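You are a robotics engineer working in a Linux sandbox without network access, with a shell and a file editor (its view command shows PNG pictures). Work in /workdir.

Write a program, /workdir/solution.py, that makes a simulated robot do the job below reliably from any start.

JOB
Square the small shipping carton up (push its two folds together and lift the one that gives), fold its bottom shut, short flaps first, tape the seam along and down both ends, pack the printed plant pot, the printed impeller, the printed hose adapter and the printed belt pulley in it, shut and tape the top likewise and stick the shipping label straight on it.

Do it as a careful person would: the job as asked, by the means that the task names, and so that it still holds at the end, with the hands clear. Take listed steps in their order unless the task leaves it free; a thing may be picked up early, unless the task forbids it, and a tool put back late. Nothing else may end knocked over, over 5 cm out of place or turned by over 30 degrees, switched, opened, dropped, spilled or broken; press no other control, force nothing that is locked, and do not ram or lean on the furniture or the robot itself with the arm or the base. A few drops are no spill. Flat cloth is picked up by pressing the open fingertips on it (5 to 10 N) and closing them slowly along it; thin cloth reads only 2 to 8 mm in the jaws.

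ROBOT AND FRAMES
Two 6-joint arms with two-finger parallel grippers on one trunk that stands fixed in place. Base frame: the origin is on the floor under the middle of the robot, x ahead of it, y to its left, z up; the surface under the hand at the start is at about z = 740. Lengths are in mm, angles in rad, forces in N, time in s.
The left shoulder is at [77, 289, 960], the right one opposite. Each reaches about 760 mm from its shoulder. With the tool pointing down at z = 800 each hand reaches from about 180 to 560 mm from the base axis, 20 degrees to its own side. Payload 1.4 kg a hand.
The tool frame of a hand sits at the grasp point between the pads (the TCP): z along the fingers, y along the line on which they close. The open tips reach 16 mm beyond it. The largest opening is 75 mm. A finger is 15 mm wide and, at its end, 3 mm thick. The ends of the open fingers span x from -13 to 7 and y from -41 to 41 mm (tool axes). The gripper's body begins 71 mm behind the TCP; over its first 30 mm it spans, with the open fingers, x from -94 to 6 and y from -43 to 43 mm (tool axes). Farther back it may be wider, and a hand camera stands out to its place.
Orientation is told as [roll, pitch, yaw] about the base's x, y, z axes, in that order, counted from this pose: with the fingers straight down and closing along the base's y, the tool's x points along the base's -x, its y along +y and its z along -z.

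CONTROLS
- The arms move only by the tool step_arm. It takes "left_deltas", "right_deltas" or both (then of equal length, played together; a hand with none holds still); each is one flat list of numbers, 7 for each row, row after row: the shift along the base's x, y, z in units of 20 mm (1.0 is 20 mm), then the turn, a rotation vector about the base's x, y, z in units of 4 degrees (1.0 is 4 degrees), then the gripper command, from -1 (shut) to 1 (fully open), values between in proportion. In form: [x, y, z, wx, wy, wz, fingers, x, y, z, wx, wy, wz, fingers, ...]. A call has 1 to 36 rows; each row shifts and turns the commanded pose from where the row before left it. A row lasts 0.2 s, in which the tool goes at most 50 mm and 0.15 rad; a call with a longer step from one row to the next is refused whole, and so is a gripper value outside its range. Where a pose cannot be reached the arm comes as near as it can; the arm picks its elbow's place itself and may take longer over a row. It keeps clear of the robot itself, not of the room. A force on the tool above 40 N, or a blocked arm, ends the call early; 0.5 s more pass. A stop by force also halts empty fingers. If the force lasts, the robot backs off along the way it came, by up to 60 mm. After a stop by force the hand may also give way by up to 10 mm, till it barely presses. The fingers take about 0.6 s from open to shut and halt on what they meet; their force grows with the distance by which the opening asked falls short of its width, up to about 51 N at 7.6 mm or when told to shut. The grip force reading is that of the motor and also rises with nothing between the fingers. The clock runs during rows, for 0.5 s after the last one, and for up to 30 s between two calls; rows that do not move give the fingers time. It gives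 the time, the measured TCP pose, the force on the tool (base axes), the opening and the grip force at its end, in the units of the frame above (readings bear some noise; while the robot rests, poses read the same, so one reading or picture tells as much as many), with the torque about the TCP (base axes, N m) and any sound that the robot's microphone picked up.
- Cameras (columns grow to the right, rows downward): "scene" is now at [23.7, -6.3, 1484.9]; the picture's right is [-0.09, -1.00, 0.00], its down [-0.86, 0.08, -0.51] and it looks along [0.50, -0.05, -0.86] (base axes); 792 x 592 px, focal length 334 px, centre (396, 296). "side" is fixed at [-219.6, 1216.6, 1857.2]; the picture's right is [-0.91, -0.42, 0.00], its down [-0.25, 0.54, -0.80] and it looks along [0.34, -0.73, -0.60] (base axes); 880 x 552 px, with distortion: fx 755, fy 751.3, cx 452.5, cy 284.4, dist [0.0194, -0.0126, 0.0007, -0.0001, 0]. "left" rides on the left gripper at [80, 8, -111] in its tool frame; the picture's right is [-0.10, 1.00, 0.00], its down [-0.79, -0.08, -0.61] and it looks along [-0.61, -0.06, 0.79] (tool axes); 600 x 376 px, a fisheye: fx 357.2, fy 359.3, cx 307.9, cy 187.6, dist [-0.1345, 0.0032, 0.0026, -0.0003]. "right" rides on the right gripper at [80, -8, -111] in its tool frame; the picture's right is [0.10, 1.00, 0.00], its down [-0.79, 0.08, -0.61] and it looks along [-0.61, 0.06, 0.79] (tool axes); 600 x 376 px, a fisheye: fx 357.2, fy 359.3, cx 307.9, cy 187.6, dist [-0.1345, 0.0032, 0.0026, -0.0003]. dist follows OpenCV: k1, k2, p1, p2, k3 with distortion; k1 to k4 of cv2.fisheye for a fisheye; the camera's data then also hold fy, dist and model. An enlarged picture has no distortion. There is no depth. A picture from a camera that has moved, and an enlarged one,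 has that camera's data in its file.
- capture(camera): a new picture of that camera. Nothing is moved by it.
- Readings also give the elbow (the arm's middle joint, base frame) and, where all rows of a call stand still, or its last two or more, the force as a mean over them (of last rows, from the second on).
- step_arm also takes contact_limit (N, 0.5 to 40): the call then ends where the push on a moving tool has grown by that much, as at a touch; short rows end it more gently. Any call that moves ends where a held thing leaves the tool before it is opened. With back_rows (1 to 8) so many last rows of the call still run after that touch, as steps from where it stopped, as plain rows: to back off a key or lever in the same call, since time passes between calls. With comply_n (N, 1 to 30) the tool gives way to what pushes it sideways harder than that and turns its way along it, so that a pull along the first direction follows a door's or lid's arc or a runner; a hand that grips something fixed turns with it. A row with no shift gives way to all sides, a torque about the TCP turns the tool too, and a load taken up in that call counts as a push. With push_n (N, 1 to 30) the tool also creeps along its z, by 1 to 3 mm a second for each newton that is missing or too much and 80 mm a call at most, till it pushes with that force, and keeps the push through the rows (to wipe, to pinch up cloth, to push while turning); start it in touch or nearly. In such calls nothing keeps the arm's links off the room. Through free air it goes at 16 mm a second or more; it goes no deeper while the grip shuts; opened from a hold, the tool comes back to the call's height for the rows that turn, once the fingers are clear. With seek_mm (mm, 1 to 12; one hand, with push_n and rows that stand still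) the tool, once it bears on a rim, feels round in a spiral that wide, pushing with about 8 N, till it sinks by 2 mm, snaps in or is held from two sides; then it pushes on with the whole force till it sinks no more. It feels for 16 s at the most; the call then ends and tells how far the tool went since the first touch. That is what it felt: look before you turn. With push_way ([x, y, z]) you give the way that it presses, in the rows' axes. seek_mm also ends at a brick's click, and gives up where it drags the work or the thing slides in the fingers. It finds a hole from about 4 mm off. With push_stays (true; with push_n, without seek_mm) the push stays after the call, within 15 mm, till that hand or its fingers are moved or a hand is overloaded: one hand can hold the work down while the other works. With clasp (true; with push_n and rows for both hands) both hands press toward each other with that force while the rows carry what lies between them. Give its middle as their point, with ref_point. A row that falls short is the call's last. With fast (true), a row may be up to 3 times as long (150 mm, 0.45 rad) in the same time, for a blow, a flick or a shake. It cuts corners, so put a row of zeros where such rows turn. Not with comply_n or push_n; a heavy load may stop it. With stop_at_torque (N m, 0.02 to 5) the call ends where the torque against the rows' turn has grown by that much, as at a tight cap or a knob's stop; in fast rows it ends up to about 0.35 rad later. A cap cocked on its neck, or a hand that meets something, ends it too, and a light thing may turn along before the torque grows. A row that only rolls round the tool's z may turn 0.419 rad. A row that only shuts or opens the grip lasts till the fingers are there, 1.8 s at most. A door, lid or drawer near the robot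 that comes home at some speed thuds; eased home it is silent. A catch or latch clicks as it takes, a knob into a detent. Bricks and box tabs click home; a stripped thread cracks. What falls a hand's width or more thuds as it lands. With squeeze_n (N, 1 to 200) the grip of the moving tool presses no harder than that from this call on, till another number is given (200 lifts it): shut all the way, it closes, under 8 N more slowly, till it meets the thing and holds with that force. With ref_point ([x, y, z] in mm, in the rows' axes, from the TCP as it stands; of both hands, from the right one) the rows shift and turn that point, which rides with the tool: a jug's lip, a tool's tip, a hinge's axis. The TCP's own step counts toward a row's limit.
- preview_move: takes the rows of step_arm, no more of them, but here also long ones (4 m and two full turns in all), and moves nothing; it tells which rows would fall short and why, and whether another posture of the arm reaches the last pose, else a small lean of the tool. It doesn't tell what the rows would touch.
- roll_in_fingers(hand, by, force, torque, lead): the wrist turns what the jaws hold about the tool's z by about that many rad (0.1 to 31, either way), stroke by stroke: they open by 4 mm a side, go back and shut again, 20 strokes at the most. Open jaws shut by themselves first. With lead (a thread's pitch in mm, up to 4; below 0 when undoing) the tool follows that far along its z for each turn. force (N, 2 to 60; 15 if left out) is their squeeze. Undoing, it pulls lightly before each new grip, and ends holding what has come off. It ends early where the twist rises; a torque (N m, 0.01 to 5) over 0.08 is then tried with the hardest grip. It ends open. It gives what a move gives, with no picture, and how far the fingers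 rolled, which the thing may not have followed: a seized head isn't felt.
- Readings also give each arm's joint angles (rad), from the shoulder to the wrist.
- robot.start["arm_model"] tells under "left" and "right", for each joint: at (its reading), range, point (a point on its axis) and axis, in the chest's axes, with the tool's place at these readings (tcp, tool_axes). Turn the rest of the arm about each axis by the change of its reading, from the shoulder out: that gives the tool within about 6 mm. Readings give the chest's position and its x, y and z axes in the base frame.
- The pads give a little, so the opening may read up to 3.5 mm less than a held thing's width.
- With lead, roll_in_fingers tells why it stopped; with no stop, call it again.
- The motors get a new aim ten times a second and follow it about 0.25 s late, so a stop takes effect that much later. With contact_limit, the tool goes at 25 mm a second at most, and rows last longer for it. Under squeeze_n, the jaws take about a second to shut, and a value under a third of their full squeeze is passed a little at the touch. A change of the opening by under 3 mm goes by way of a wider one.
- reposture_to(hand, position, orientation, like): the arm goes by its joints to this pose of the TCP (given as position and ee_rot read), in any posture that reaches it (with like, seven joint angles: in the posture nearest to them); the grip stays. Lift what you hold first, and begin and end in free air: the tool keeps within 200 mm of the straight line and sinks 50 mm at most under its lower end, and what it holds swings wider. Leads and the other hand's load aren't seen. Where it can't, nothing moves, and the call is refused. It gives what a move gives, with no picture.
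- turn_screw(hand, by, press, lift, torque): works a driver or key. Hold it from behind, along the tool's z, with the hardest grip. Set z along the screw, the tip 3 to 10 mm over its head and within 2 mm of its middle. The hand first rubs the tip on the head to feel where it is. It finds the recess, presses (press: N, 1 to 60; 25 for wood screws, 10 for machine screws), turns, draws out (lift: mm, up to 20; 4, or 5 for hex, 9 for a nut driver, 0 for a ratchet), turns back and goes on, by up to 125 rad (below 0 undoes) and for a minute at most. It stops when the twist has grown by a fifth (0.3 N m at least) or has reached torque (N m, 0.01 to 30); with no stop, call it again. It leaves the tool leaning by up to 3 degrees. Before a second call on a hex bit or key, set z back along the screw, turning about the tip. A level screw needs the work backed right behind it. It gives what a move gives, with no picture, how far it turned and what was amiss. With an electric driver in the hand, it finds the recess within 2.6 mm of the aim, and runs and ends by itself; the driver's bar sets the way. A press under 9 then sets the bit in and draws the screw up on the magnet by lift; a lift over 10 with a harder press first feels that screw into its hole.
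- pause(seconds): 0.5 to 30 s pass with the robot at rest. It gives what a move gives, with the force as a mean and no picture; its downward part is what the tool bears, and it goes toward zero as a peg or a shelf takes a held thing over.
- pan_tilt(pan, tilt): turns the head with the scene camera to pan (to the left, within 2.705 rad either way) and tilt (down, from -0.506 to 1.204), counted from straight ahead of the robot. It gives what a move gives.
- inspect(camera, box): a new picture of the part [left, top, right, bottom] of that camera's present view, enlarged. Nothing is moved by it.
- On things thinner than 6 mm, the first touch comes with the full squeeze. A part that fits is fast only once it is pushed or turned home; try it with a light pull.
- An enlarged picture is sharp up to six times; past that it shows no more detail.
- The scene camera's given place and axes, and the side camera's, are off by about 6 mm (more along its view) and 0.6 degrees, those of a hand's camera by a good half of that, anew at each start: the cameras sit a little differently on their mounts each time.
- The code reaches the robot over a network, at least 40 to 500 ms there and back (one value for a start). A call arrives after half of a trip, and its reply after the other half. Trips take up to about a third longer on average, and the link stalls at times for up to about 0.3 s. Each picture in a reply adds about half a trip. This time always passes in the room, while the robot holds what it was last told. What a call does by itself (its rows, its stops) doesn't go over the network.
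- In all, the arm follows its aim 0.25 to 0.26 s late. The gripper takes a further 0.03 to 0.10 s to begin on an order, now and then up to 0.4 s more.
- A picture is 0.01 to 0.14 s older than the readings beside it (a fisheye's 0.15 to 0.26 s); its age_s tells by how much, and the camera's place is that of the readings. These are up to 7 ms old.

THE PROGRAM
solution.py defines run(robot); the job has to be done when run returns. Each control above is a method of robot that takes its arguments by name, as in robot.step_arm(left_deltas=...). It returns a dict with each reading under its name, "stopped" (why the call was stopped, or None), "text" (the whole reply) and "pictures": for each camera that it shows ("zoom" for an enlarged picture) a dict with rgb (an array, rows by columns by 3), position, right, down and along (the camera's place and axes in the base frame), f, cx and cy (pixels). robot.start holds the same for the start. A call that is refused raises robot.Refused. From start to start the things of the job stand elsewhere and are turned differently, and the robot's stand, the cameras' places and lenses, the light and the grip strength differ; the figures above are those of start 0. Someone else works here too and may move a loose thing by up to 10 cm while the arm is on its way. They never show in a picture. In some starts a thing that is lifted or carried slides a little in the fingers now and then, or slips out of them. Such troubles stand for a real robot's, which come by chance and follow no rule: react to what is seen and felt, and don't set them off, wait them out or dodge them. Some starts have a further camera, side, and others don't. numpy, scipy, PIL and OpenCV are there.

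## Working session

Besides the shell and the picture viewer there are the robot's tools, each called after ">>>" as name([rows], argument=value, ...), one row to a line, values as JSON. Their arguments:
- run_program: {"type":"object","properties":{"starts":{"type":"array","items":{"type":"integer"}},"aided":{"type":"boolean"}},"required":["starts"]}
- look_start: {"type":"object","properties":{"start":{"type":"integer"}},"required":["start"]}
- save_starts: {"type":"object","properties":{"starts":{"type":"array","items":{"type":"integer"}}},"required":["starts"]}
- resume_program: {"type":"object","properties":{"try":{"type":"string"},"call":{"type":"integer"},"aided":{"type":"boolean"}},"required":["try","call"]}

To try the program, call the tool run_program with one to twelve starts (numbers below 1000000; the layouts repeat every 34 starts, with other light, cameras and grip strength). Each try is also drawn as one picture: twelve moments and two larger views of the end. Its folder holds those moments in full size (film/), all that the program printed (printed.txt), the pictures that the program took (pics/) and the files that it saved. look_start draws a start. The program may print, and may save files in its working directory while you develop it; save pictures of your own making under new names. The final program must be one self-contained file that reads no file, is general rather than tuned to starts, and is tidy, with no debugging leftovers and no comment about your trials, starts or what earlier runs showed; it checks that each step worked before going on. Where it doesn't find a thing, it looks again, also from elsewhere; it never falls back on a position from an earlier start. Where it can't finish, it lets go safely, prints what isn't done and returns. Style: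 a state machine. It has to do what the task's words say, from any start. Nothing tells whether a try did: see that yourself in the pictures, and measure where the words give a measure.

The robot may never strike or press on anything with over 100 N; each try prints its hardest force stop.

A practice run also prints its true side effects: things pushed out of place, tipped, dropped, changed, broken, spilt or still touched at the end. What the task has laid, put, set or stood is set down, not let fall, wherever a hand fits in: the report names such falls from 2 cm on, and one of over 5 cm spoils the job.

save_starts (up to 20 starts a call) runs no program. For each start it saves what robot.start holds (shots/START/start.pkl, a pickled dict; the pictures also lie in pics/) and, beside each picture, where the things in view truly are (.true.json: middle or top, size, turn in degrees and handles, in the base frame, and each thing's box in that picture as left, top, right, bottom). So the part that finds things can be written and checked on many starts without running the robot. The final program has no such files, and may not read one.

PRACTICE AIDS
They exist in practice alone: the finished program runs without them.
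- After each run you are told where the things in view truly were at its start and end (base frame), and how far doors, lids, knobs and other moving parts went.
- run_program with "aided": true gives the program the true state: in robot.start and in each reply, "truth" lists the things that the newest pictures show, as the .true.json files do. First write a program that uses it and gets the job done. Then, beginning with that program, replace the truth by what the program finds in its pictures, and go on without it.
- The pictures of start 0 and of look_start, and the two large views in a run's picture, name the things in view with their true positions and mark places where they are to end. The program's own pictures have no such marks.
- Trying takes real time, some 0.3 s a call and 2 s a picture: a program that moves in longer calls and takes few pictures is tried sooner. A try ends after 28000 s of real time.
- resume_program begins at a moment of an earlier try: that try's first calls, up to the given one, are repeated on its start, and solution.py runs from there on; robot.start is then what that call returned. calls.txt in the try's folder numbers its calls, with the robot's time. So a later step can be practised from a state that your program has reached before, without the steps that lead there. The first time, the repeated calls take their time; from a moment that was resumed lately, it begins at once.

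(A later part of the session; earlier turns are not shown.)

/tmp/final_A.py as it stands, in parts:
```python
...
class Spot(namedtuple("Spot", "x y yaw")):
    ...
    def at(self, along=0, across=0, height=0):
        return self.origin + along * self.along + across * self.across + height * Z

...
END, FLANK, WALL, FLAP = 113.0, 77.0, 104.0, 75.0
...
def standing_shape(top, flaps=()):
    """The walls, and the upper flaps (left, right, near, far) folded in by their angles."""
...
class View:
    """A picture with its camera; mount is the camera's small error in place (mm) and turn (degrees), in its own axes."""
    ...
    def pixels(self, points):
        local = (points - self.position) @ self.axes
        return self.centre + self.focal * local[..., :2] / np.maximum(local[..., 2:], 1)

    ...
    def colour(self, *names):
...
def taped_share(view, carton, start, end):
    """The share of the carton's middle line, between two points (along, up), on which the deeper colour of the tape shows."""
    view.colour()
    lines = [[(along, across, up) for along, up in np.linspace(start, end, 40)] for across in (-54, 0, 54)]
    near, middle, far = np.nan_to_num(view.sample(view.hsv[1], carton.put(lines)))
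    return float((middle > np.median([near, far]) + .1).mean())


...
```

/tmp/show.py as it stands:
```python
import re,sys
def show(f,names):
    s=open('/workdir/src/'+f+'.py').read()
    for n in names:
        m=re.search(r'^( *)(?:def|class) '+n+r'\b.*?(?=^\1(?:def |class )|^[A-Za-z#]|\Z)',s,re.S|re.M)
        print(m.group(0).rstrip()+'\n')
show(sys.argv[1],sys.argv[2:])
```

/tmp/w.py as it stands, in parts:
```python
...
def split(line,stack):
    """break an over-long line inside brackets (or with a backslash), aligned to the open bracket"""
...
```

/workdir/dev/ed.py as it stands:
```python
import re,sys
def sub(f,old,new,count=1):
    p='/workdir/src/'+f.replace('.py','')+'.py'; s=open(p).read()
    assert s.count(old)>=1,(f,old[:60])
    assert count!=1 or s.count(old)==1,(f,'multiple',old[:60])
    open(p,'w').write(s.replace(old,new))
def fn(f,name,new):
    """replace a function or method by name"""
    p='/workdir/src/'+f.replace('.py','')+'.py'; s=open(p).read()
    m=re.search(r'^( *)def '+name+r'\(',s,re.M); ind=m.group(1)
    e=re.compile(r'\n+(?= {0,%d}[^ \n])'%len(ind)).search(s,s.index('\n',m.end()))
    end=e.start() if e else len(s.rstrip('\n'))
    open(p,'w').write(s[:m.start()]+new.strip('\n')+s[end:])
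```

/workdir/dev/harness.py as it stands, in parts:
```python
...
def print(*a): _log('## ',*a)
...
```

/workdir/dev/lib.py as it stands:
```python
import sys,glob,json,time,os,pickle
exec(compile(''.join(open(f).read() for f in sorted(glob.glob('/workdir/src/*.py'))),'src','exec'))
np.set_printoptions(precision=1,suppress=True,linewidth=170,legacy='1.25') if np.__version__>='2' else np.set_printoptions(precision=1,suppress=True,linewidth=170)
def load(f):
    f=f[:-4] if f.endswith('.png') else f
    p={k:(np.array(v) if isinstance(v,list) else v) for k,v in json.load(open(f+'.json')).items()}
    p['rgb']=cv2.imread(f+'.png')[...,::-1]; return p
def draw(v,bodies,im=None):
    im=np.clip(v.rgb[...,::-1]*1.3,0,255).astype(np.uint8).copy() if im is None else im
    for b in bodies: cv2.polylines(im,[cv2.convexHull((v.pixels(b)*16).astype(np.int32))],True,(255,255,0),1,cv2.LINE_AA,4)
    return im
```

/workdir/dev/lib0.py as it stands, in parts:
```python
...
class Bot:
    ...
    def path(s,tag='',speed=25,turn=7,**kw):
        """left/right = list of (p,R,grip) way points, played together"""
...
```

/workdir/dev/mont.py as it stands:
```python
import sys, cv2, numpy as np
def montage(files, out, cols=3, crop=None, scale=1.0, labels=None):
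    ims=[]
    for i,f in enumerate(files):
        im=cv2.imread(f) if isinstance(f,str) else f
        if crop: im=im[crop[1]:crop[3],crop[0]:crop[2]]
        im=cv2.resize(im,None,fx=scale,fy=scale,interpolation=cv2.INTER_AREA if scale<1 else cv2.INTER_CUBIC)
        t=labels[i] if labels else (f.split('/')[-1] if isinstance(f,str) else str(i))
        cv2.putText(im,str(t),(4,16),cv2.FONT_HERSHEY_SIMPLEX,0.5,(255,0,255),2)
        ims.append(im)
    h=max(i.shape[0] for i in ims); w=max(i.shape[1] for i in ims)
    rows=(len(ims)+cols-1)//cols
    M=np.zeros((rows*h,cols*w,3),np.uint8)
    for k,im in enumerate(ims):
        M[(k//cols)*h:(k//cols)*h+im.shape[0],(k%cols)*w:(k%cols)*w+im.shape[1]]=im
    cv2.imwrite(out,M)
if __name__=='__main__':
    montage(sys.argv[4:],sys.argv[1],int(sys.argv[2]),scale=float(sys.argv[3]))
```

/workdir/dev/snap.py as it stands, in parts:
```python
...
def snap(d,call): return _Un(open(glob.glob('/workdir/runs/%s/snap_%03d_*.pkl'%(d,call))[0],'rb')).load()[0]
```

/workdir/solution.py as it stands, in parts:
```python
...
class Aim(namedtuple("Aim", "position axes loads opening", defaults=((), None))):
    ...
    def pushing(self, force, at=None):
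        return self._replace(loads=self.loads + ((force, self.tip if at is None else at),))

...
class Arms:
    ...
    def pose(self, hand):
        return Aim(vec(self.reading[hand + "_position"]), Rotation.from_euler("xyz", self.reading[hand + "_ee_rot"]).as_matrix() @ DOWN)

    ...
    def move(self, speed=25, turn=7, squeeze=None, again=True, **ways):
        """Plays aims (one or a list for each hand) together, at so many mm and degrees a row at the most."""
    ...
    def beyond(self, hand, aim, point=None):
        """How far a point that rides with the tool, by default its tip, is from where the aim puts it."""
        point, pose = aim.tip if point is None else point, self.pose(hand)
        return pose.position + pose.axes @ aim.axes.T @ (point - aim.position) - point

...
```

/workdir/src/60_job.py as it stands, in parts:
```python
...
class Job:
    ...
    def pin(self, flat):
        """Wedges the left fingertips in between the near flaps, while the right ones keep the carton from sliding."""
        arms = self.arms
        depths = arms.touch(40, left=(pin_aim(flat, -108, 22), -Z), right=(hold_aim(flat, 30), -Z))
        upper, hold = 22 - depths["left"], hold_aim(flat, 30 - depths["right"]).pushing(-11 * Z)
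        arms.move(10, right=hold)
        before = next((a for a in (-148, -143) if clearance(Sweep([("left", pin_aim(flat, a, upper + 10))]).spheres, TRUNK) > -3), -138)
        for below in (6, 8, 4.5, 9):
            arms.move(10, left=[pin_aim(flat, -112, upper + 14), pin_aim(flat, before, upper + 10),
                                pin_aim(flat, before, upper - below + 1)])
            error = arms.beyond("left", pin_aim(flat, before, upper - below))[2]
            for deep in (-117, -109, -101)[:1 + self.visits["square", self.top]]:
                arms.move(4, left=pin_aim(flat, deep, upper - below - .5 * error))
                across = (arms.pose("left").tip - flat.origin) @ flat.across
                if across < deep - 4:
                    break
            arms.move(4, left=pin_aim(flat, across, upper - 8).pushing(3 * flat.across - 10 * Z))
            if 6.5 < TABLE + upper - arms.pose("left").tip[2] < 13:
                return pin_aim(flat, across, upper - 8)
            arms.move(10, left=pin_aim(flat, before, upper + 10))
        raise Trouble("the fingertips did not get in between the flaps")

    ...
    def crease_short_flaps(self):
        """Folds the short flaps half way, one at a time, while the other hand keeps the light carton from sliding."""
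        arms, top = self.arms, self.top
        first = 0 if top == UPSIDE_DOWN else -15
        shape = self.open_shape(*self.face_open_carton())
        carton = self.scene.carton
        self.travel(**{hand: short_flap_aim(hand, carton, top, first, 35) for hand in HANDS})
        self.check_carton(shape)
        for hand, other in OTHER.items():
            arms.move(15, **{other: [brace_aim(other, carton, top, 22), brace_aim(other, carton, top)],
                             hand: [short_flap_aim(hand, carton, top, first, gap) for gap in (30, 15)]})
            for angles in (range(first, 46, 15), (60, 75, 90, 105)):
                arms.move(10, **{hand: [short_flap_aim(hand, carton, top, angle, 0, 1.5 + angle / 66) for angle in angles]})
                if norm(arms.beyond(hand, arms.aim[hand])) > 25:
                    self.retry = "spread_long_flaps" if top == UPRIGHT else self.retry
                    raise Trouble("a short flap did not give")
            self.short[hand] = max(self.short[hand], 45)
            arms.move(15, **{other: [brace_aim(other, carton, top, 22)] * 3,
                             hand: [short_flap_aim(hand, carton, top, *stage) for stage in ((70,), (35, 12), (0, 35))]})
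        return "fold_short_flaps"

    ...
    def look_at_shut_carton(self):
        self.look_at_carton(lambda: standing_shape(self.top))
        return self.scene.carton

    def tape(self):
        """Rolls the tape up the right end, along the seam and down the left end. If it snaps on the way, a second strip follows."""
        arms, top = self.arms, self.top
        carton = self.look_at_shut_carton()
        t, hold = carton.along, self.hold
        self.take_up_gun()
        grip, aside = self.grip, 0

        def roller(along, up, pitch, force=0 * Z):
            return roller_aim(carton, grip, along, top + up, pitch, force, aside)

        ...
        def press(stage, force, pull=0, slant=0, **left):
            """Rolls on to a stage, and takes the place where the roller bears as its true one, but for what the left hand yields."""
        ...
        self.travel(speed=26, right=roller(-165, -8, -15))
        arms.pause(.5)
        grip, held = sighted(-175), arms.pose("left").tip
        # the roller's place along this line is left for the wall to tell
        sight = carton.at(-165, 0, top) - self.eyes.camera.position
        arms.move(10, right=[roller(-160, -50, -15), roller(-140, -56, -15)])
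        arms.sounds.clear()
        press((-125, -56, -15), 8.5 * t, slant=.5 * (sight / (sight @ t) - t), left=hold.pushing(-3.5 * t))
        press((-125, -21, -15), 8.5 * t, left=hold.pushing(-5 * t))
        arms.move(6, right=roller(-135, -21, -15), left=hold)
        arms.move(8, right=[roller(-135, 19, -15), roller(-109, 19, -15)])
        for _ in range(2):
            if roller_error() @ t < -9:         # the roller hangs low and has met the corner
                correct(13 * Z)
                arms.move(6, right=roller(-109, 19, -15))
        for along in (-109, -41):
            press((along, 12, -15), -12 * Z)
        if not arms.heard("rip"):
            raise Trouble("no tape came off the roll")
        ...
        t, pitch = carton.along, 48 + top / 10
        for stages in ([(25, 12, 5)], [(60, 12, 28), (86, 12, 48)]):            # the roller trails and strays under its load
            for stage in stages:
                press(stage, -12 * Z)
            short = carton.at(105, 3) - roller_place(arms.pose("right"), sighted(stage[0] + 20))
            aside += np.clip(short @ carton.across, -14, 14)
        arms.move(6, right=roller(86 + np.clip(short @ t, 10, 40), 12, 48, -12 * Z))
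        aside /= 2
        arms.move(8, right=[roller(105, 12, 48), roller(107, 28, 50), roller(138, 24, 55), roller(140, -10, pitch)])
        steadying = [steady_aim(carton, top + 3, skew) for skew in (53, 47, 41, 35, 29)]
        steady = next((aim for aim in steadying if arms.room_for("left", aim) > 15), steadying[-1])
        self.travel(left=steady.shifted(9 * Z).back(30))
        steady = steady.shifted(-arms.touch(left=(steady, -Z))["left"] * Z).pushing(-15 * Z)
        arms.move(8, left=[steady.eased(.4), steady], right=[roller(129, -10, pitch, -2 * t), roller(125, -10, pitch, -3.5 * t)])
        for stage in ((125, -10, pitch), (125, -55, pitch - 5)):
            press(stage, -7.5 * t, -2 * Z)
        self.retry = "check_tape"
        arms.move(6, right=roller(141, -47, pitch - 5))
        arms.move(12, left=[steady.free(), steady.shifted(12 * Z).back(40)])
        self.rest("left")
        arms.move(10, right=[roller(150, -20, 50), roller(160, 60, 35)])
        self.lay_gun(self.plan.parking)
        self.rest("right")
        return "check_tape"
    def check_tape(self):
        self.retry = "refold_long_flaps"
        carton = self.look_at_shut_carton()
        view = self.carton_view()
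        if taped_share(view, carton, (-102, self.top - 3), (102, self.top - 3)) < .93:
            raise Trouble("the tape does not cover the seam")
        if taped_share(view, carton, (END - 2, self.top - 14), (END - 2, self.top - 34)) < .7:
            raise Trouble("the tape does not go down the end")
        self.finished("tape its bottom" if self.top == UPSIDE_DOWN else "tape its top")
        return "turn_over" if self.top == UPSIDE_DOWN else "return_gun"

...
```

View /workdir/runs/131_start115/film.png

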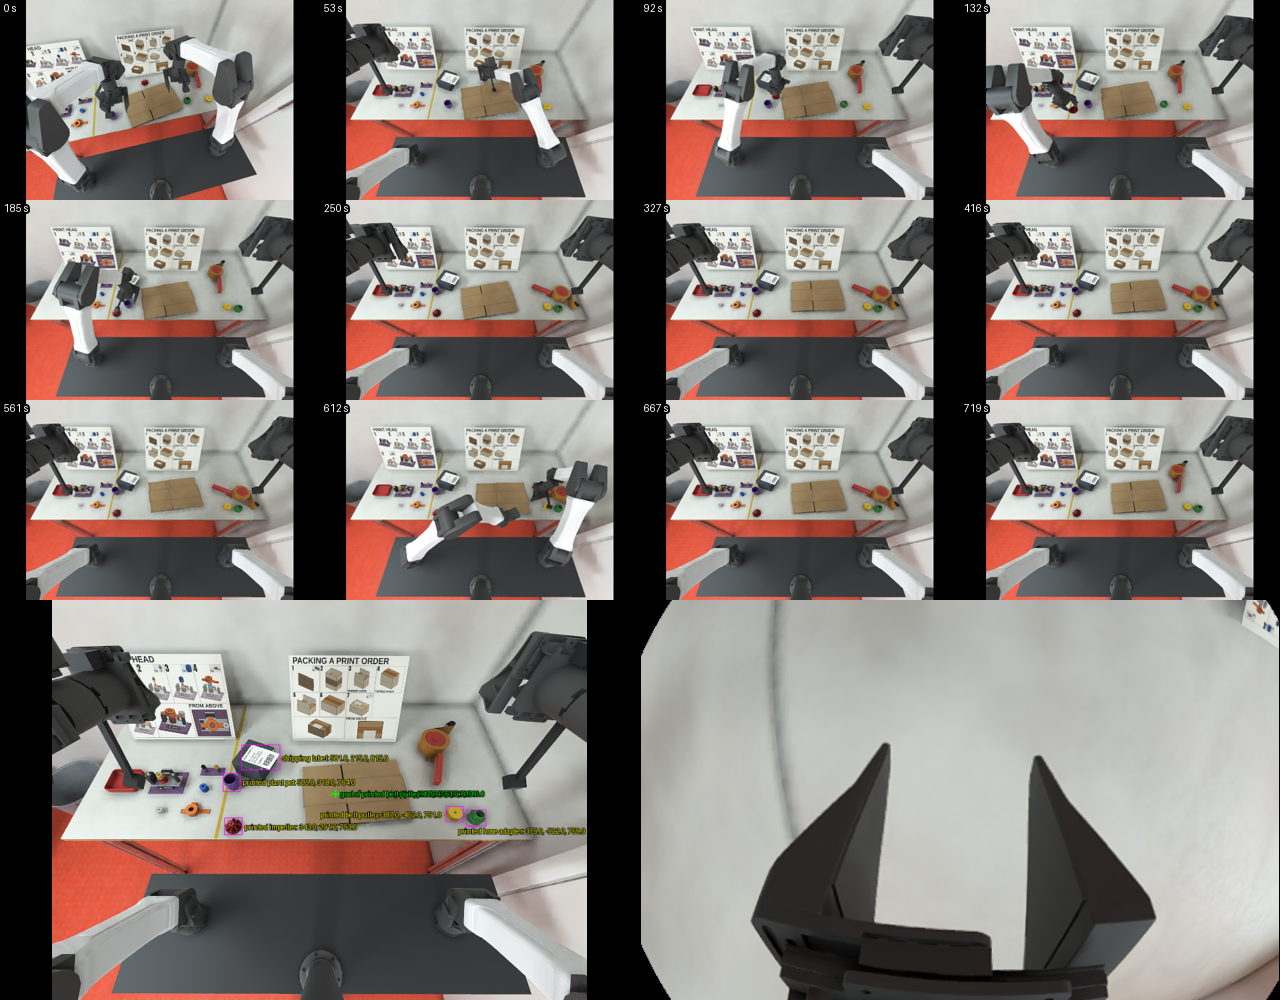

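```bash
cd /workdir; for f in runs/12[38]_start*/log.txt runs/132*/log.txt; do echo -n "$(dirname $f | cut -c6-): "; awk '/== square call/{flag=1;next} /^== /{if(flag){printf "=> %s ; ", $2}; flag=0} flag&&/fit_carton/{printf "[%s %s] ", $4, $9} flag&&/pin:[0-9]+ tou/{last=$6} flag&&/pin:[0-9]+ pin \|l/{if(last){printf "T%s ", last; last=""}; printf "%s/%s ", $6,$7}' $f; echo; done | cut -c1-260; python3 dev/mont.py view/a.png 4 .5 runs/131_start115/pics/{193,220,234,258,271,293,298,325,338,361}_zoom.png
```

```text
123_start35: 
123_start37: [482,-4,93 487,-5,742] T384,-31,746 344,-31,743/e1,-1,2 370,-28,739/e-3,1,0 370,-28,738/e-11,1,0 369,-28,736/e-1,1,-2 => stand_up ; 
123_start40: [409,93,89 415,91,742] T317,73,759 279,75,756/e0,-2,2 296,78,752/e-4,2,0 298,79,751/e-9,3,0 296,78,750/e-2,1,-1 => stand_up ; 
123_start46: [477,62,88 482,62,742] T372,38,748 327,40,745/e1,0,2 356,43,740/e-2,3,0 363,43,741/e-2,2,0 362,43,738/e-1,2,-2 => stand_up ; 
123_start47: [456,-68,91 460,-68,742] T357,-88,763 314,-89,760/e1,-3,2 327,-87,754/e-18,0,-1 323,-88,751/e-4,-2,-4 => stand_up ; 
123_start58: [516,58,83 518,58,742] T416,48,759 370,56,756/e1,-1,2 400,52,753/e0,-1,1 401,52,752/e-7,0,0 399,51,750/e-2,-2,-1 => stand_up ; 
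123_start59: [440,-123,92 446,-123,742] T341,-145,750 301,-146,749/e2,-4,3 330,-143,745/e-1,0,3 332,-144,743/e-7,-1,1 331,-143,740/e-1,-1,-2 => stand_up ; 
123_start63: [441,3,91 445,2,742] T342,-21,751 298,-18,747/e0,0,1 323,-17,743/e-6,1,0 322,-17,741/e-1,1,-2 => stand_up ; 
123_start64: [491,-12,91 496,-17,742] T393,-39,759 351,-36,757/e1,0,3 375,-35,751/e-5,1,0 373,-36,749/e-2,0,-2 => stand_up ; 
123_start65: [495,99,91 501,98,742] T405,75,761 355,79,757/e0,0,1 378,79,753/e-8,1,-1 376,77,751/e-2,-2,-3 => stand_up ; 
123_start66: [489,37,90 487,36,742] T383,14,747 340,15,745/e1,-1,2 366,18,740/e-4,2,0 370,17,740/e-8,1,0 368,16,738/e-2,0,-1 => stand_up ; 
123_start67: [448,12,91 452,11,742] T351,-10,750 308,-7,745/e1,-1,0 335,-6,742/e-3,1,-1 335,-6,742/e-10,1,-1 334,-5,741/e-1,1,-1 => stand_up ; 
128_start35: [472,-105,92 477,-105,742] T373,-127,758 332,-126,759/e0,-1,6 351,-126,749/e-12,0,1 349,-125,747/e-2,0,-3 => stand_up ; 
128_start38: [510,-4,92 515,-7,742] T410,-30,749 368,-28,746/e1,0,2 398,-27,744/e0,0,2 401,-27,742/e-5,0,0 400,-27,739/e-1,0,-2 => stand_up ; 
128_start39: [487,-148,90 492,-147,742] T388,-166,755 348,-166,755/e2,-2,5 366,-166,747/e-11,-1,1 364,-166,743/e-2,-2,-4 => stand_up ; 
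128_start41: 
128_start42: [473,-47,93 478,-49,742] T376,-74,759 334,-73,758/e1,-1,4 354,-72,751/e-11,-1,1 351,-73,749/e-2,-2,-2 => stand_up ; 
128_start43: [436,-93,90 441,-95,742] T337,-115,756 295,-114,754/e1,-2,2 324,-113,751/e-1,0,2 326,-114,749/e-7,-1,1 325,-113,747/e-1,0,-2 => stand_up ; 
128_start44: [480,18,93 486,17,742] T386,-9,761 340,-6,757/e1,-1,1 367,-3,754/e-2,2,0 369,-3,754/e-8,1,0 367,-4,752/e-2,1,-1 => stand_up ; 
128_start48: [469,-37,90 475,-37,742] T365,-61,749 325,-62,747/e2,-2,3 351,-60,741/e-3,0,0 352,-59,741/e-10,1,0 351,-59,739/e-1,1,-2 => stand_up ; 
128_start52: [460,38,90 456,38,742] T356,12,746 311,13,742/e1,-2,1 338,16,738/e-4,1,-1 341,15,738/e-9,0,-1 340,15,737/e-1,0,-1 => stand_up ; 
128_start55: [435,-45,91 439,-46,742] T336,-70,746 294,-68,743/e1,-2,2 323,-66,738/e-2,0,0 324,-66,738/e-9,0,0 323,-66,736/e-1,0,-2 => stand_up ; 
128_start57: [485,101,91 483,100,742] T386,72,759 339,74,755/e0,0,1 366,75,752/e-3,0,0 370,75,751/e-7,1,0 368,74,749/e-2,-1,-1 => stand_up ; 
128_start69: [469,-103,91 474,-102,742] T368,-125,758 328,-125,758/e2,-3,5 348,-124,750/e-10,-2,1 346,-124,747/e-2,-1,-3 => stand_up ; 
132_start114: [479,62,87 487,62,742] T387,42,747 341,46,742/e1,-1,0 369,47,740/e-2,1,0 372,47,739/e-7,1,-1 371,47,738/e-1,1,-1 => stand_up ; 
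132_start115: [456,-66,91 461,-67,742] T361,-88,763 317,-87,760/e2,-2,2 328,-85,754/e-19,0,-1 324,-86,751/e-4,-1,-3 => stand_up ; 
```

View /workdir/view/a.png

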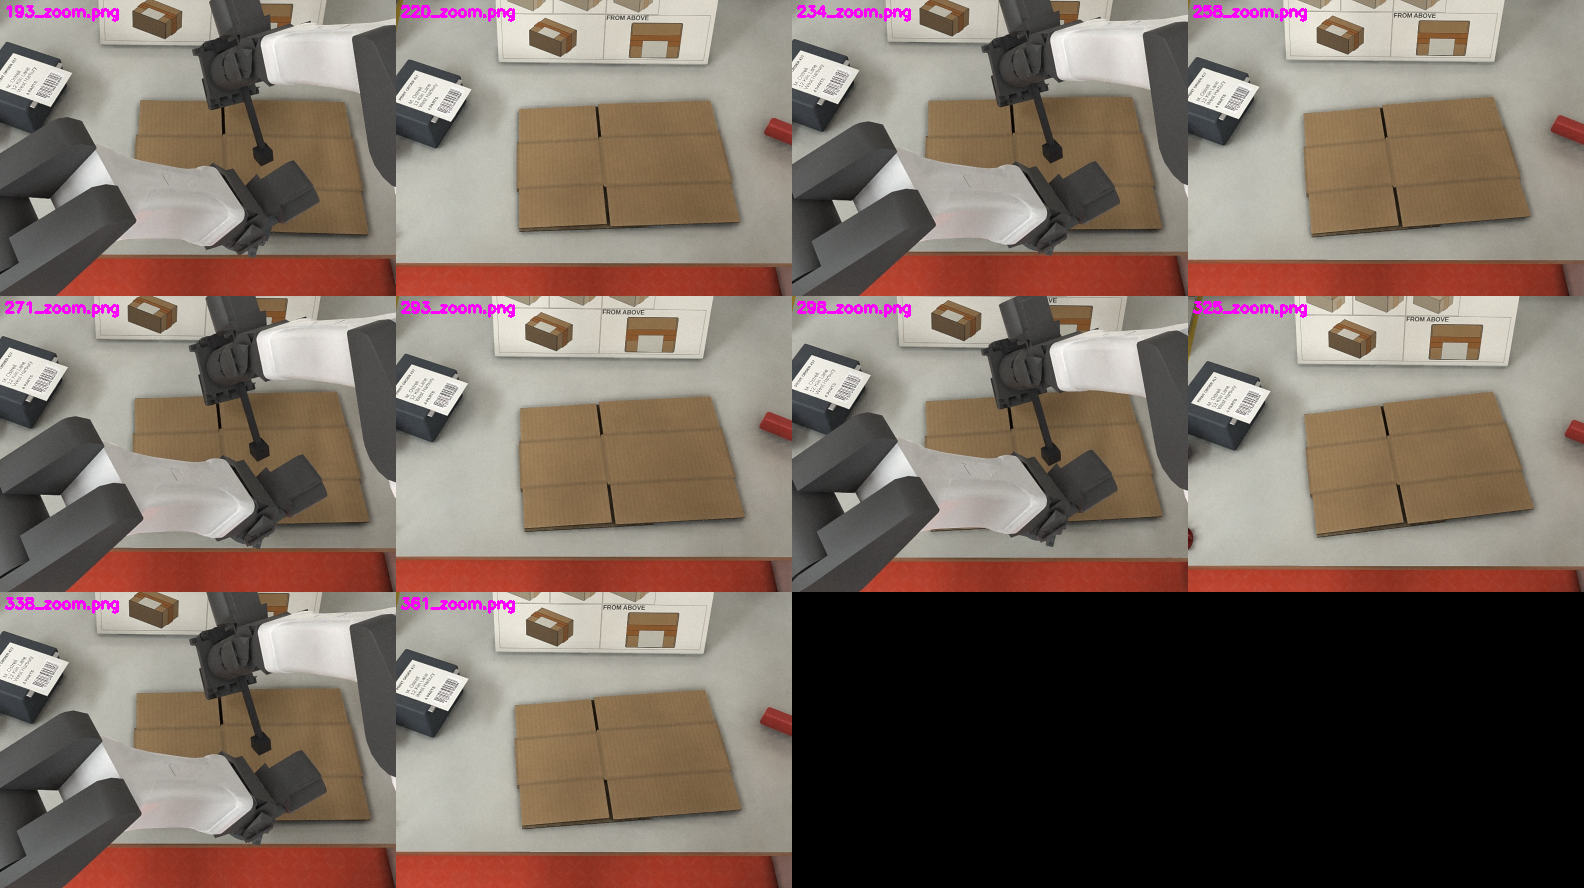

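```bash
cd /workdir; cat dev/snap.py; cat > /tmp/t1.py <<'EOF'
exec(open('/workdir/dev/snap.py').read())
import glob,re
tiles=[]
for run in ['132_start114','123_start37','123_start59','123_start66','123_start67','128_start69','128_start55']:
    log=open(f'runs/{run}/log.txt').read()
    calls=[int(m) for m in re.findall(r'== (?:turn_over|return_gun) call (\d+)',log) ]
    ct=[int(m) for m in re.findall(r'== check_tape call (\d+)',log)]
    print(run,ct,calls[:1],calls[-1:], sorted(glob.glob(f'runs/{run}/snap_*turn_over*'))[:1], glob.glob(f'runs/{run}/snap_*return_gun*'))
EOF
python3 /tmp/t1.py; python3 /tmp/show.py 60_job look_at_shut_carton carton_view; cat runs/132_start114/pics/324_zoom.json | head -c 600; python3 dev/mont.py view/a.png 2 1 runs/132_start114/pics/32[34]_zoom.png
```

```text
# snap(run_dir, name) -> job with a dummy robot
exec(open('/workdir/dev/lib.py').read())
class _Un(pickle.Unpickler):
    def persistent_load(s,k): return None if k=='robot' else globals()[k[6:]] if k[0]=='c' else next(p for p in PARTS if p.name==k[5:])
def snap(d,call): return _Un(open(glob.glob('/workdir/runs/%s/snap_%03d_*.pkl'%(d,call))[0],'rb')).load()[0]
132_start114 [283] [285] [285] ['runs/132_start114/snap_285_turn_over.json'] []
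123_start37 [234, 510] [236] [537] ['runs/123_start37/snap_236_turn_over.json'] ['runs/123_start37/snap_537_return_gun.pkl', 'runs/123_start37/snap_537_return_gun.json', 'runs/123_start37/snap_512_return_gun.json', 'runs/123_start37/snap_512_return_gun.pkl']
123_start59 [313, 644] [315] [671] ['runs/123_start59/snap_315_turn_over.json'] ['runs/123_start59/snap_671_return_gun.json', 'runs/123_start59/snap_671_return_gun.pkl', 'runs/123_start59/snap_646_return_gun.pkl', 'runs/123_start59/snap_646_return_gun.json']
123_start66 [204, 481] [206] [508] ['runs/123_start66/snap_206_turn_over.json'] ['runs/123_start66/snap_508_return_gun.pkl', 'runs/123_start66/snap_483_return_gun.pkl', 'runs/123_start66/snap_483_return_gun.json', 'runs/123_start66/snap_508_return_gun.json']
123_start67 [238, 504] [240] [533] ['runs/123_start67/snap_240_turn_over.json'] ['runs/123_start67/snap_533_return_gun.json', 'runs/123_start67/snap_506_return_gun.json', 'runs/123_start67/snap_506_return_gun.pkl', 'runs/123_start67/snap_533_return_gun.pkl']
128_start69 [333, 608] [335] [634] ['runs/128_start69/snap_335_turn_over.json'] ['runs/128_start69/snap_610_return_gun.json', 'runs/128_start69/snap_634_return_gun.pkl', 'runs/128_start69/snap_610_return_gun.pkl', 'runs/128_start69/snap_634_return_gun.json']
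128_start55 [251, 537] [253] [602] ['runs/128_start55/snap_253_turn_over.json'] ['runs/128_start55/snap_539_return_gun.json', 'runs/128_start55/snap_602_return_gun.pkl', 'runs/128_start55/snap_602_return_gun.json', 'runs/128_start55/snap_577_return_gun.pkl', 'runs/128_start55/snap_539_return_gun.pkl', 'runs/128_start55/snap_577_return_gun.json']
    def look_at_shut_carton(self):
        self.look_at_carton(lambda: standing_shape(self.top))
        return self.scene.carton

    def carton_view(self, height=80):
        """A close-up of the carton, with other things of its colours struck out."""
        view = self.eyes.close_up(self.scene.carton.at(0, 0, height), 320)
        view.hide(board_pictures(self.scene.board, 16) if self.scene.board else [])
        return self.without_gun(view)

{"position": [23.4, -0.0, 1484.2], "right": [-0.0009, -1.0, 0.0], "down": [-0.8677, 0.0008, -0.4972], "along": [0.4972, -0.0004, -0.8677], "f": 991.3, "cx": 358.2, "cy": 375.8, "age_s": 0.112}
```

View /workdir/view/a.png

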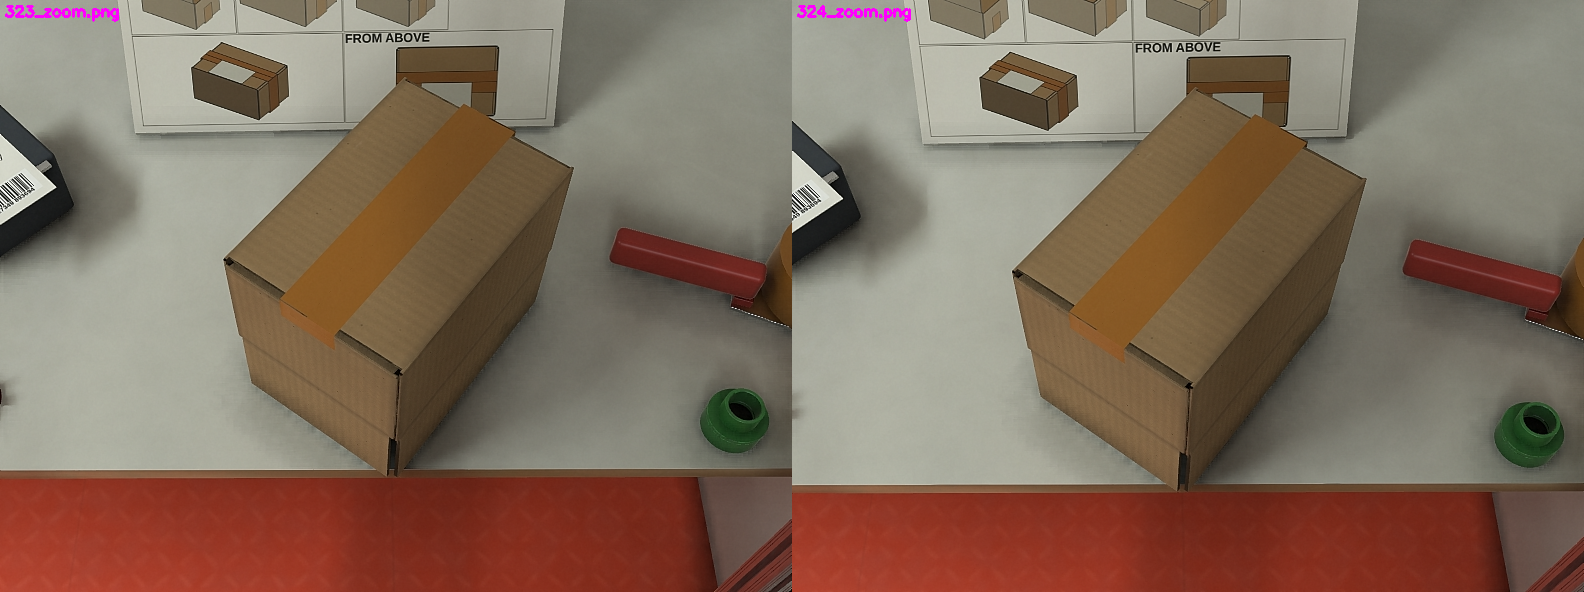

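```bash
cd /workdir; cat dev/lib.py | head -40; cat > /tmp/t1.py <<'EOF'
exec(open('/workdir/dev/snap.py').read())
import glob,re,os,json
tiles=[]
for run in ['132_start114']+sorted(os.path.basename(d) for d in glob.glob('runs/12[38]_start*')):
    log=open(f'runs/{run}/log.txt').read()
    ct=[int(m) for m in re.findall(r'== check_tape call (\d+)',log)]
    kinds=[l.split()[3] for l in open(f'runs/{run}/calls.txt')]
    zooms=sorted(glob.glob(f'runs/{run}/pics/*_zoom.png'))
    for c in ct:
        try: j=snap(run,c+2)
        except Exception as e: print(run,c,'nosnap'); continue
        k=sum(x=='inspect' for x in kinds[:c+2])-1
        v=load(zooms[k])
        if hasattr(j.eyes,'offset'): pass
        print(run,c,zooms[k][-12:],j.top,j.scene.carton, {a:b for a,b in vars(j.eyes).items() if a!='robot' and a!='camera'} if c==283 else '')
        break
    break
EOF
python3 /tmp/t1.py; sed -n '/^class Eyes/,/^class \|^def /p' src/*.py | head -50
```

```text
import sys,glob,json,time,os,pickle
exec(compile(''.join(open(f).read() for f in sorted(glob.glob('/workdir/src/*.py'))),'src','exec'))
np.set_printoptions(precision=1,suppress=True,linewidth=170,legacy='1.25') if np.__version__>='2' else np.set_printoptions(precision=1,suppress=True,linewidth=170)
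def load(f):
    f=f[:-4] if f.endswith('.png') else f
    p={k:(np.array(v) if isinstance(v,list) else v) for k,v in json.load(open(f+'.json')).items()}
    p['rgb']=cv2.imread(f+'.png')[...,::-1]; return p
def draw(v,bodies,im=None):
    im=np.clip(v.rgb[...,::-1]*1.3,0,255).astype(np.uint8).copy() if im is None else im
    for b in bodies: cv2.polylines(im,[cv2.convexHull((v.pixels(b)*16).astype(np.int32))],True,(255,255,0),1,cv2.LINE_AA,4)
    return im
132_start114 283 324_zoom.png 181.0 Spot(x=476.39738676137625, y=-33.92047590705083, yaw=143.50855852781513) {'arms': <__main__.Arms object at 0x7f8230713a10>, 'mount': array([-0.3, -1.5,  3.1, -0.1,  0. ,  0.1]), 'white': array([171.2, 172. , 158.6], dtype=float32)}
class Eyes:
    """The head's camera, corrected by its mount's error, and the hands' cameras."""

    def __init__(self, robot, arms):
        self.robot, self.arms = robot, arms
        self.mount, self.white, self.camera = np.zeros(6), None, None

    def picture(self, pan, tilt):
        self.arms.note(self.robot.pan_tilt(pan=pan, tilt=tilt))
        picture = self.robot.capture(camera="scene")["pictures"]["scene"]
        self.camera = View(picture)
        return picture

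    def calibrate(self):
        pictures = [self.picture(0, tilt) for tilt in (1.2, 1.05)]
        self.mount = find_mount(pictures)
        self.white = View(pictures[-1], self.mount).find_white()
        return self.view(pictures[-1])

    def view(self, picture):
        view = View(picture, self.mount, self.white)
        for hand in HANDS:
            view.hide_spheres(self.arms.spheres(hand))
        return view

    def overview(self):
        return self.view(self.robot.capture(camera="scene")["pictures"]["scene"])

    def close_up(self, point, half):
        """An enlarged picture that reaches so many mm to either side of a point."""
        rows, columns = self.camera.size
        wide = min(half * self.camera.focal[0] / ((point - self.camera.position) @ self.camera.axes[:, 2]), columns / 2)
        reach = vec(wide, wide * rows / columns)
        middle = np.clip(self.camera.pixels(point), reach, vec(columns, rows) - reach)
        box = [int(v) for v in (*(middle - reach), *(middle + reach))]
        return self.view(self.robot.inspect(camera="scene", box=box)["pictures"]["zoom"])

    def from_hand(self, hand):
        self.arms.pause(.5)
        view = View(self.robot.inspect(camera=hand, box=[60, 38, 540, 338])["pictures"]["zoom"])
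        colours = view.rgb[::4, ::4].reshape(-1, 3)
        plain = colours[(colours.min(1) > .72 * colours.max(1)) & (colours.max(1) > 70)]
        view.white = np.median(plain, 0) if len(plain) > 200 else self.white
        return view


# ---------------------------------------------------------------- the arms

LOWEST = vec(-2.583, -1.536, .035, -1.536, .035, -2.059)
HIGHEST = vec(3.019, 2.059, 3.054, 1.536, 3.107, 2.059)
```

```bash
cd /workdir; cat > /tmp/t1.py <<'EOF'
exec(open('/workdir/dev/snap.py').read())
import glob,re,os,json
tiles=[]
for run in ['132_start114']+sorted(os.path.basename(d) for d in glob.glob('runs/12[38]_start*')):
    log=open(f'runs/{run}/log.txt').read()
    ct=[int(m) for m in re.findall(r'== check_tape call (\d+)',log)]
    kinds=[l.split()[3] for l in open(f'runs/{run}/calls.txt')]
    zooms=sorted(glob.glob(f'runs/{run}/pics/*_zoom.png'))
    for c in ct:
        try: j=snap(run,c+2)
        except Exception as e: print(run,c,'nosnap'); continue
        k=sum(x=='inspect' for x in kinds[:c+2])-1
        v=View(load(zooms[k]),j.eyes.mount,j.eyes.white); v.colour()
        top=181. if c==ct[0] or c<420 else j.top
        top=j.top
        ca=j.scene.carton
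        ds=np.arange(0,104,4)
        s=''.join('#' if taped_share(v,ca,(END-2,top-d),(END-2,top-d-4))>.5 else '.' for d in ds)
        print(f'{run:14s}',c,int(top),s, '%.2f'%taped_share(v,ca,(END-2,top-26),(END-2,top-42)))
        im=draw(v,standing_shape(top)[:1])
        for d in (0,14,34,50):
            p=v.pixels(ca.at(END-2,0,top-d)); cv2.circle(im,tuple(int(x) for x in p),2,(255,0,0),-1)
        p=v.pixels(ca.at(END,0,top-40)).astype(int)
        im=np.pad(im,((100,100),(100,100),(0,0)))[p[1]+100-80:p[1]+100+80,p[0]+100-95:p[0]+100+95].copy()
        cv2.putText(im,run[-7:]+' '+str(int(top)),(2,12),0,.45,(255,0,255),1); tiles.append(im)
while len(tiles)%8: tiles.append(tiles[0]*0)
cv2.imwrite('view/a.png',np.vstack([np.hstack(tiles[i:i+8]) for i in range(0,len(tiles),8)]))
EOF
python3 /tmp/t1.py
```

```text
132_start114   283 181 ########.................. 0.50
123_start37    234 181 ##################........ 1.00
123_start37    510 108 ########################## 1.00
123_start40    196 181 ###################....... 1.00
123_start40    490 108 ########################## 1.00
123_start46    254 181 ###################....... 1.00
123_start46    550 108 ########################## 1.00
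123_start47    276 181 ##################........ 1.00
123_start47    603 108 ########################## 1.00
123_start58    249 181 ##################........ 1.00
123_start58    513 108 ########################## 1.00
123_start59    313 181 ##################........ 1.00
123_start59    644 108 ########......############ 0.50
123_start63    225 181 ##################........ 1.00
123_start63    525 108 ########################## 1.00
123_start64    261 181 ##################........ 1.00
123_start64    555 108 #######################..# 1.00
123_start65    203 181 ###################....... 1.00
123_start65    475 108 #.######################## 1.00
123_start66    204 181 ##################........ 1.00
123_start66    481 108 #######.......############ 0.25
123_start67    238 181 ##################........ 1.00
123_start67    504 108 ########......####........ 0.33
128_start35    305 181 ##################........ 1.00
128_start35    599 108 #####################....# 1.00
128_start38    251 181 ##################........ 1.00
128_start38    529 108 ##################........ 1.00
128_start39    257 181 ##################........ 1.00
128_start39    527 108 #######################.## 1.00
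128_start42    210 181 ##################........ 1.00
128_start42    479 108 ########################## 1.00
128_start43    267 181 ###################....... 1.00
128_start43    532 108 #######################... 1.00
128_start44    247 181 ##################........ 1.00
128_start44    591 108 ########################## 1.00
128_start48    243 181 ##################........ 1.00
128_start48    544 108 ########################## 1.00
128_start52    235 181 ##################........ 1.00
128_start52    573 108 #######################... 1.00
128_start55    251 181 ##################........ 1.00
128_start55    537 108 ########################## 1.00
128_start57    205 181 ###################....... 1.00
128_start57    467 108 ########################## 1.00
128_start69    333 181 ##################........ 1.00
128_start69    608 108 ##.####################### 1.00
```

View /workdir/view/a.png

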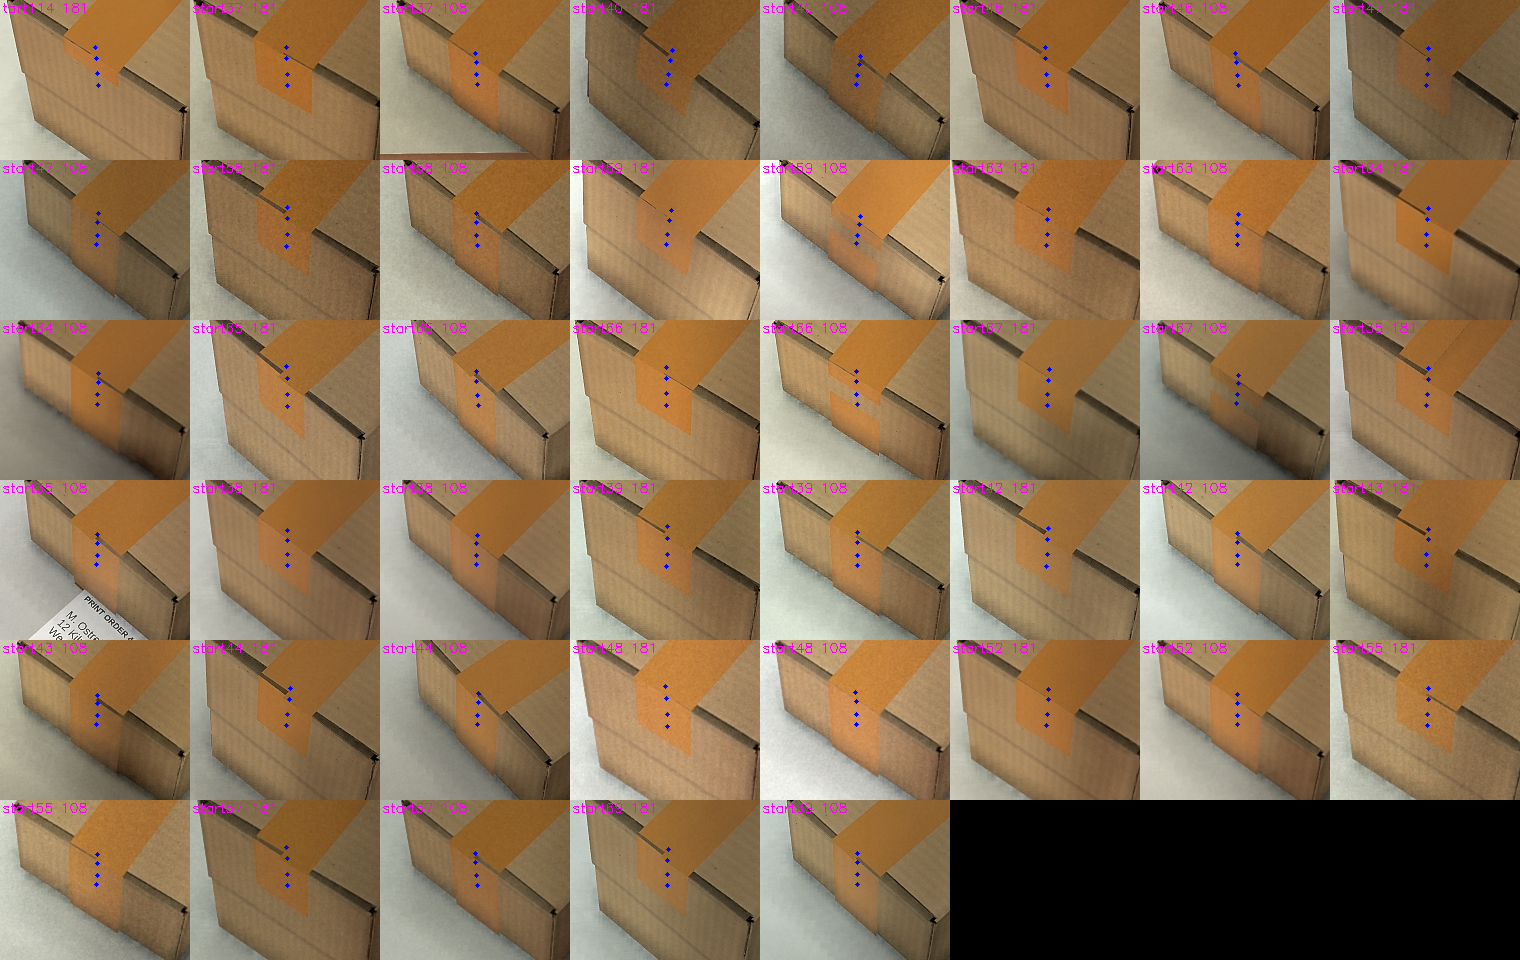

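```bash
cd /workdir; cat > /tmp/e.py <<'EOF'
import sys; sys.path.insert(0,'/workdir/dev')
from ed import *
F='60_job'
sub(F,'''        for below in (6, 8, 4.5, 9):
''','''        for below in np.roll((6, 8, 9, 3, 4.5), self.visits["square", self.top] - 1):
''')
sub(F,'''        press((-125, -21, -15), 8.5 * t, left=hold.pushing(-5 * t))
        arms.move(6, right=roller(-135, -21, -15), left=hold)
''','''        brace = 5 + np.clip(.5 * (arms.pose("left").tip - held) @ t - 1, 0, 4)       # the carton tips where the left hand gives way
        press((-125, -21, -15), 8.5 * t, left=hold.pushing(-brace * t))
        arms.move(6, right=roller(-135, -21, -15), left=hold)
        self.right_carton()
''')
sub(F,'''        arms, top = self.arms, self.top
        carton = self.look_at_shut_carton()
        t, hold = carton.along, self.hold
''','''        arms, top = self.arms, self.top
        self.right_carton()
        carton = self.look_at_shut_carton()
        t, hold = carton.along, self.hold
''')
sub(F,'''    def tape(self):
''','''    def right_carton(self):
        """Draws the carton back upright if it has tipped lengthwise under the hand that holds its flaps down."""
        arms, t = self.arms, self.scene.carton.along
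        for pull in (4, 7):
            if arms.beyond("left", self.hold) @ t > 18:
                arms.move(6, left=self.hold.pushing(-pull * t))
                arms.move(6, left=self.hold)

    def tape(self):
''')
sub(F,'''        arms.move(8, right=[roller(105, 12, 48), roller(107, 28, 50), roller(138, 24, 55), roller(140, -10, pitch)])
''','''        low = -30 if self.visits["check_tape", top] else -21            # well under the edge, or the roller climbs back onto the top
        arms.move(8, right=[roller(105, 12, 48), roller(107, 28, 50), roller(138, 24, 55), roller(140, low, pitch)])
''')
sub(F,'''right=[roller(129, -10, pitch, -2 * t), roller(125, -10, pitch, -3.5 * t)])
        for stage in ((125, -10, pitch), (125, -55, pitch - 5)):
''','''right=[roller(129, low, pitch, -2 * t), roller(125, low, pitch, -3.5 * t)])
        for stage in ((125, low, pitch), (125, -55, pitch - 5)):
''')
sub(F,'(END - 2, self.top - 14), (END - 2, self.top - 34)) < .7','(END - 2, self.top - 24), (END - 2, self.top - 44)) < .7')
EOF
python3 /tmp/e.py; python3 -c "
import numpy as np
for v in range(1,6): print(np.roll((6, 8, 9, 3, 4.5), v-1))"; sed -n 15,75p src/60_job.py; ./mk final; awk 'length>140' solution.py | wc -l
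```

```text
[6.  8.  9.  3.  4.5]
[4.5 6.  8.  9.  3. ]
[3.  4.5 6.  8.  9. ]
[9.  3.  4.5 6.  8. ]
[8.  9.  3.  4.5 6. ]

class Job:
    """The state machine. A state does one step and returns the name of the next one."""

    def __init__(self, robot):
        self.arms = Arms(robot)
        self.eyes = Eyes(robot, self.arms)
        self.scene = Scene()
        self.plan = self.gun_home = None
        self.state = self.retry = "survey"
        self.visits = Counter()
        self.undone = list(STEPS)
        self.top = UPSIDE_DOWN          # the height of the face that is being shut
        self.short = dict.fromkeys(HANDS, 0)            # about how far its short flaps are folded in
        self.hold = None                # how the left hand holds the long flaps down
        self.grip = None                # how the right hand holds the gun
        self.carried = None             # the part that a hand holds, with the move that would put it back
        self.skew = None                # how the left hand holds the label
        self.empty_force = None         # of its shut fingers with nothing between them
        self.fallen_in = None           # a part that left the hand over the carton
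        self.failed_ways = []           # of reaching round the part that is to be picked up
        self.packed = []

    def run(self):
        while self.state != "done":
            self.step()
        print("Not done: " + "; ".join(self.undone) if self.undone else "The job is done.")

    def step(self):
        """Runs one state. After trouble the job recovers and goes on at self.retry, by default that same state."""
        state = self.state
        self.visits[state, self.top] += 1
        if self.visits[state, self.top] > MOST_VISITS.get(state, 5):
            state = "give_up"
        if state != "recover":
            self.retry = state
        try:
            self.state = getattr(self, state)()
        except self.faults() as fault:
            print(f"{state}: {fault}")
            self.state = "recover"

    def faults(self):
        """A step that did not work, a call that the robot refused, or a picture to which nothing can be fitted."""
        return Trouble, self.arms.robot.Refused, ValueError

    def finished(self, step):
        self.undone = [other for other in self.undone if other != step]

    # ------------------------------------------------------------ when something goes wrong

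    def recover(self):
        self.let_go()
        for part in PARTS if self.plan else ():
            if part not in self.scene.parts and part not in self.packed:
                self.look_for_lost(part)
        return self.retry

    def give_up(self):
        """Leaves the hands free and the gun where it was found."""
        self.hold = None
17:37:16
0
```

```bash
cd /workdir; cp solution.py dev/final_B.py
```

```text
(no output)
```

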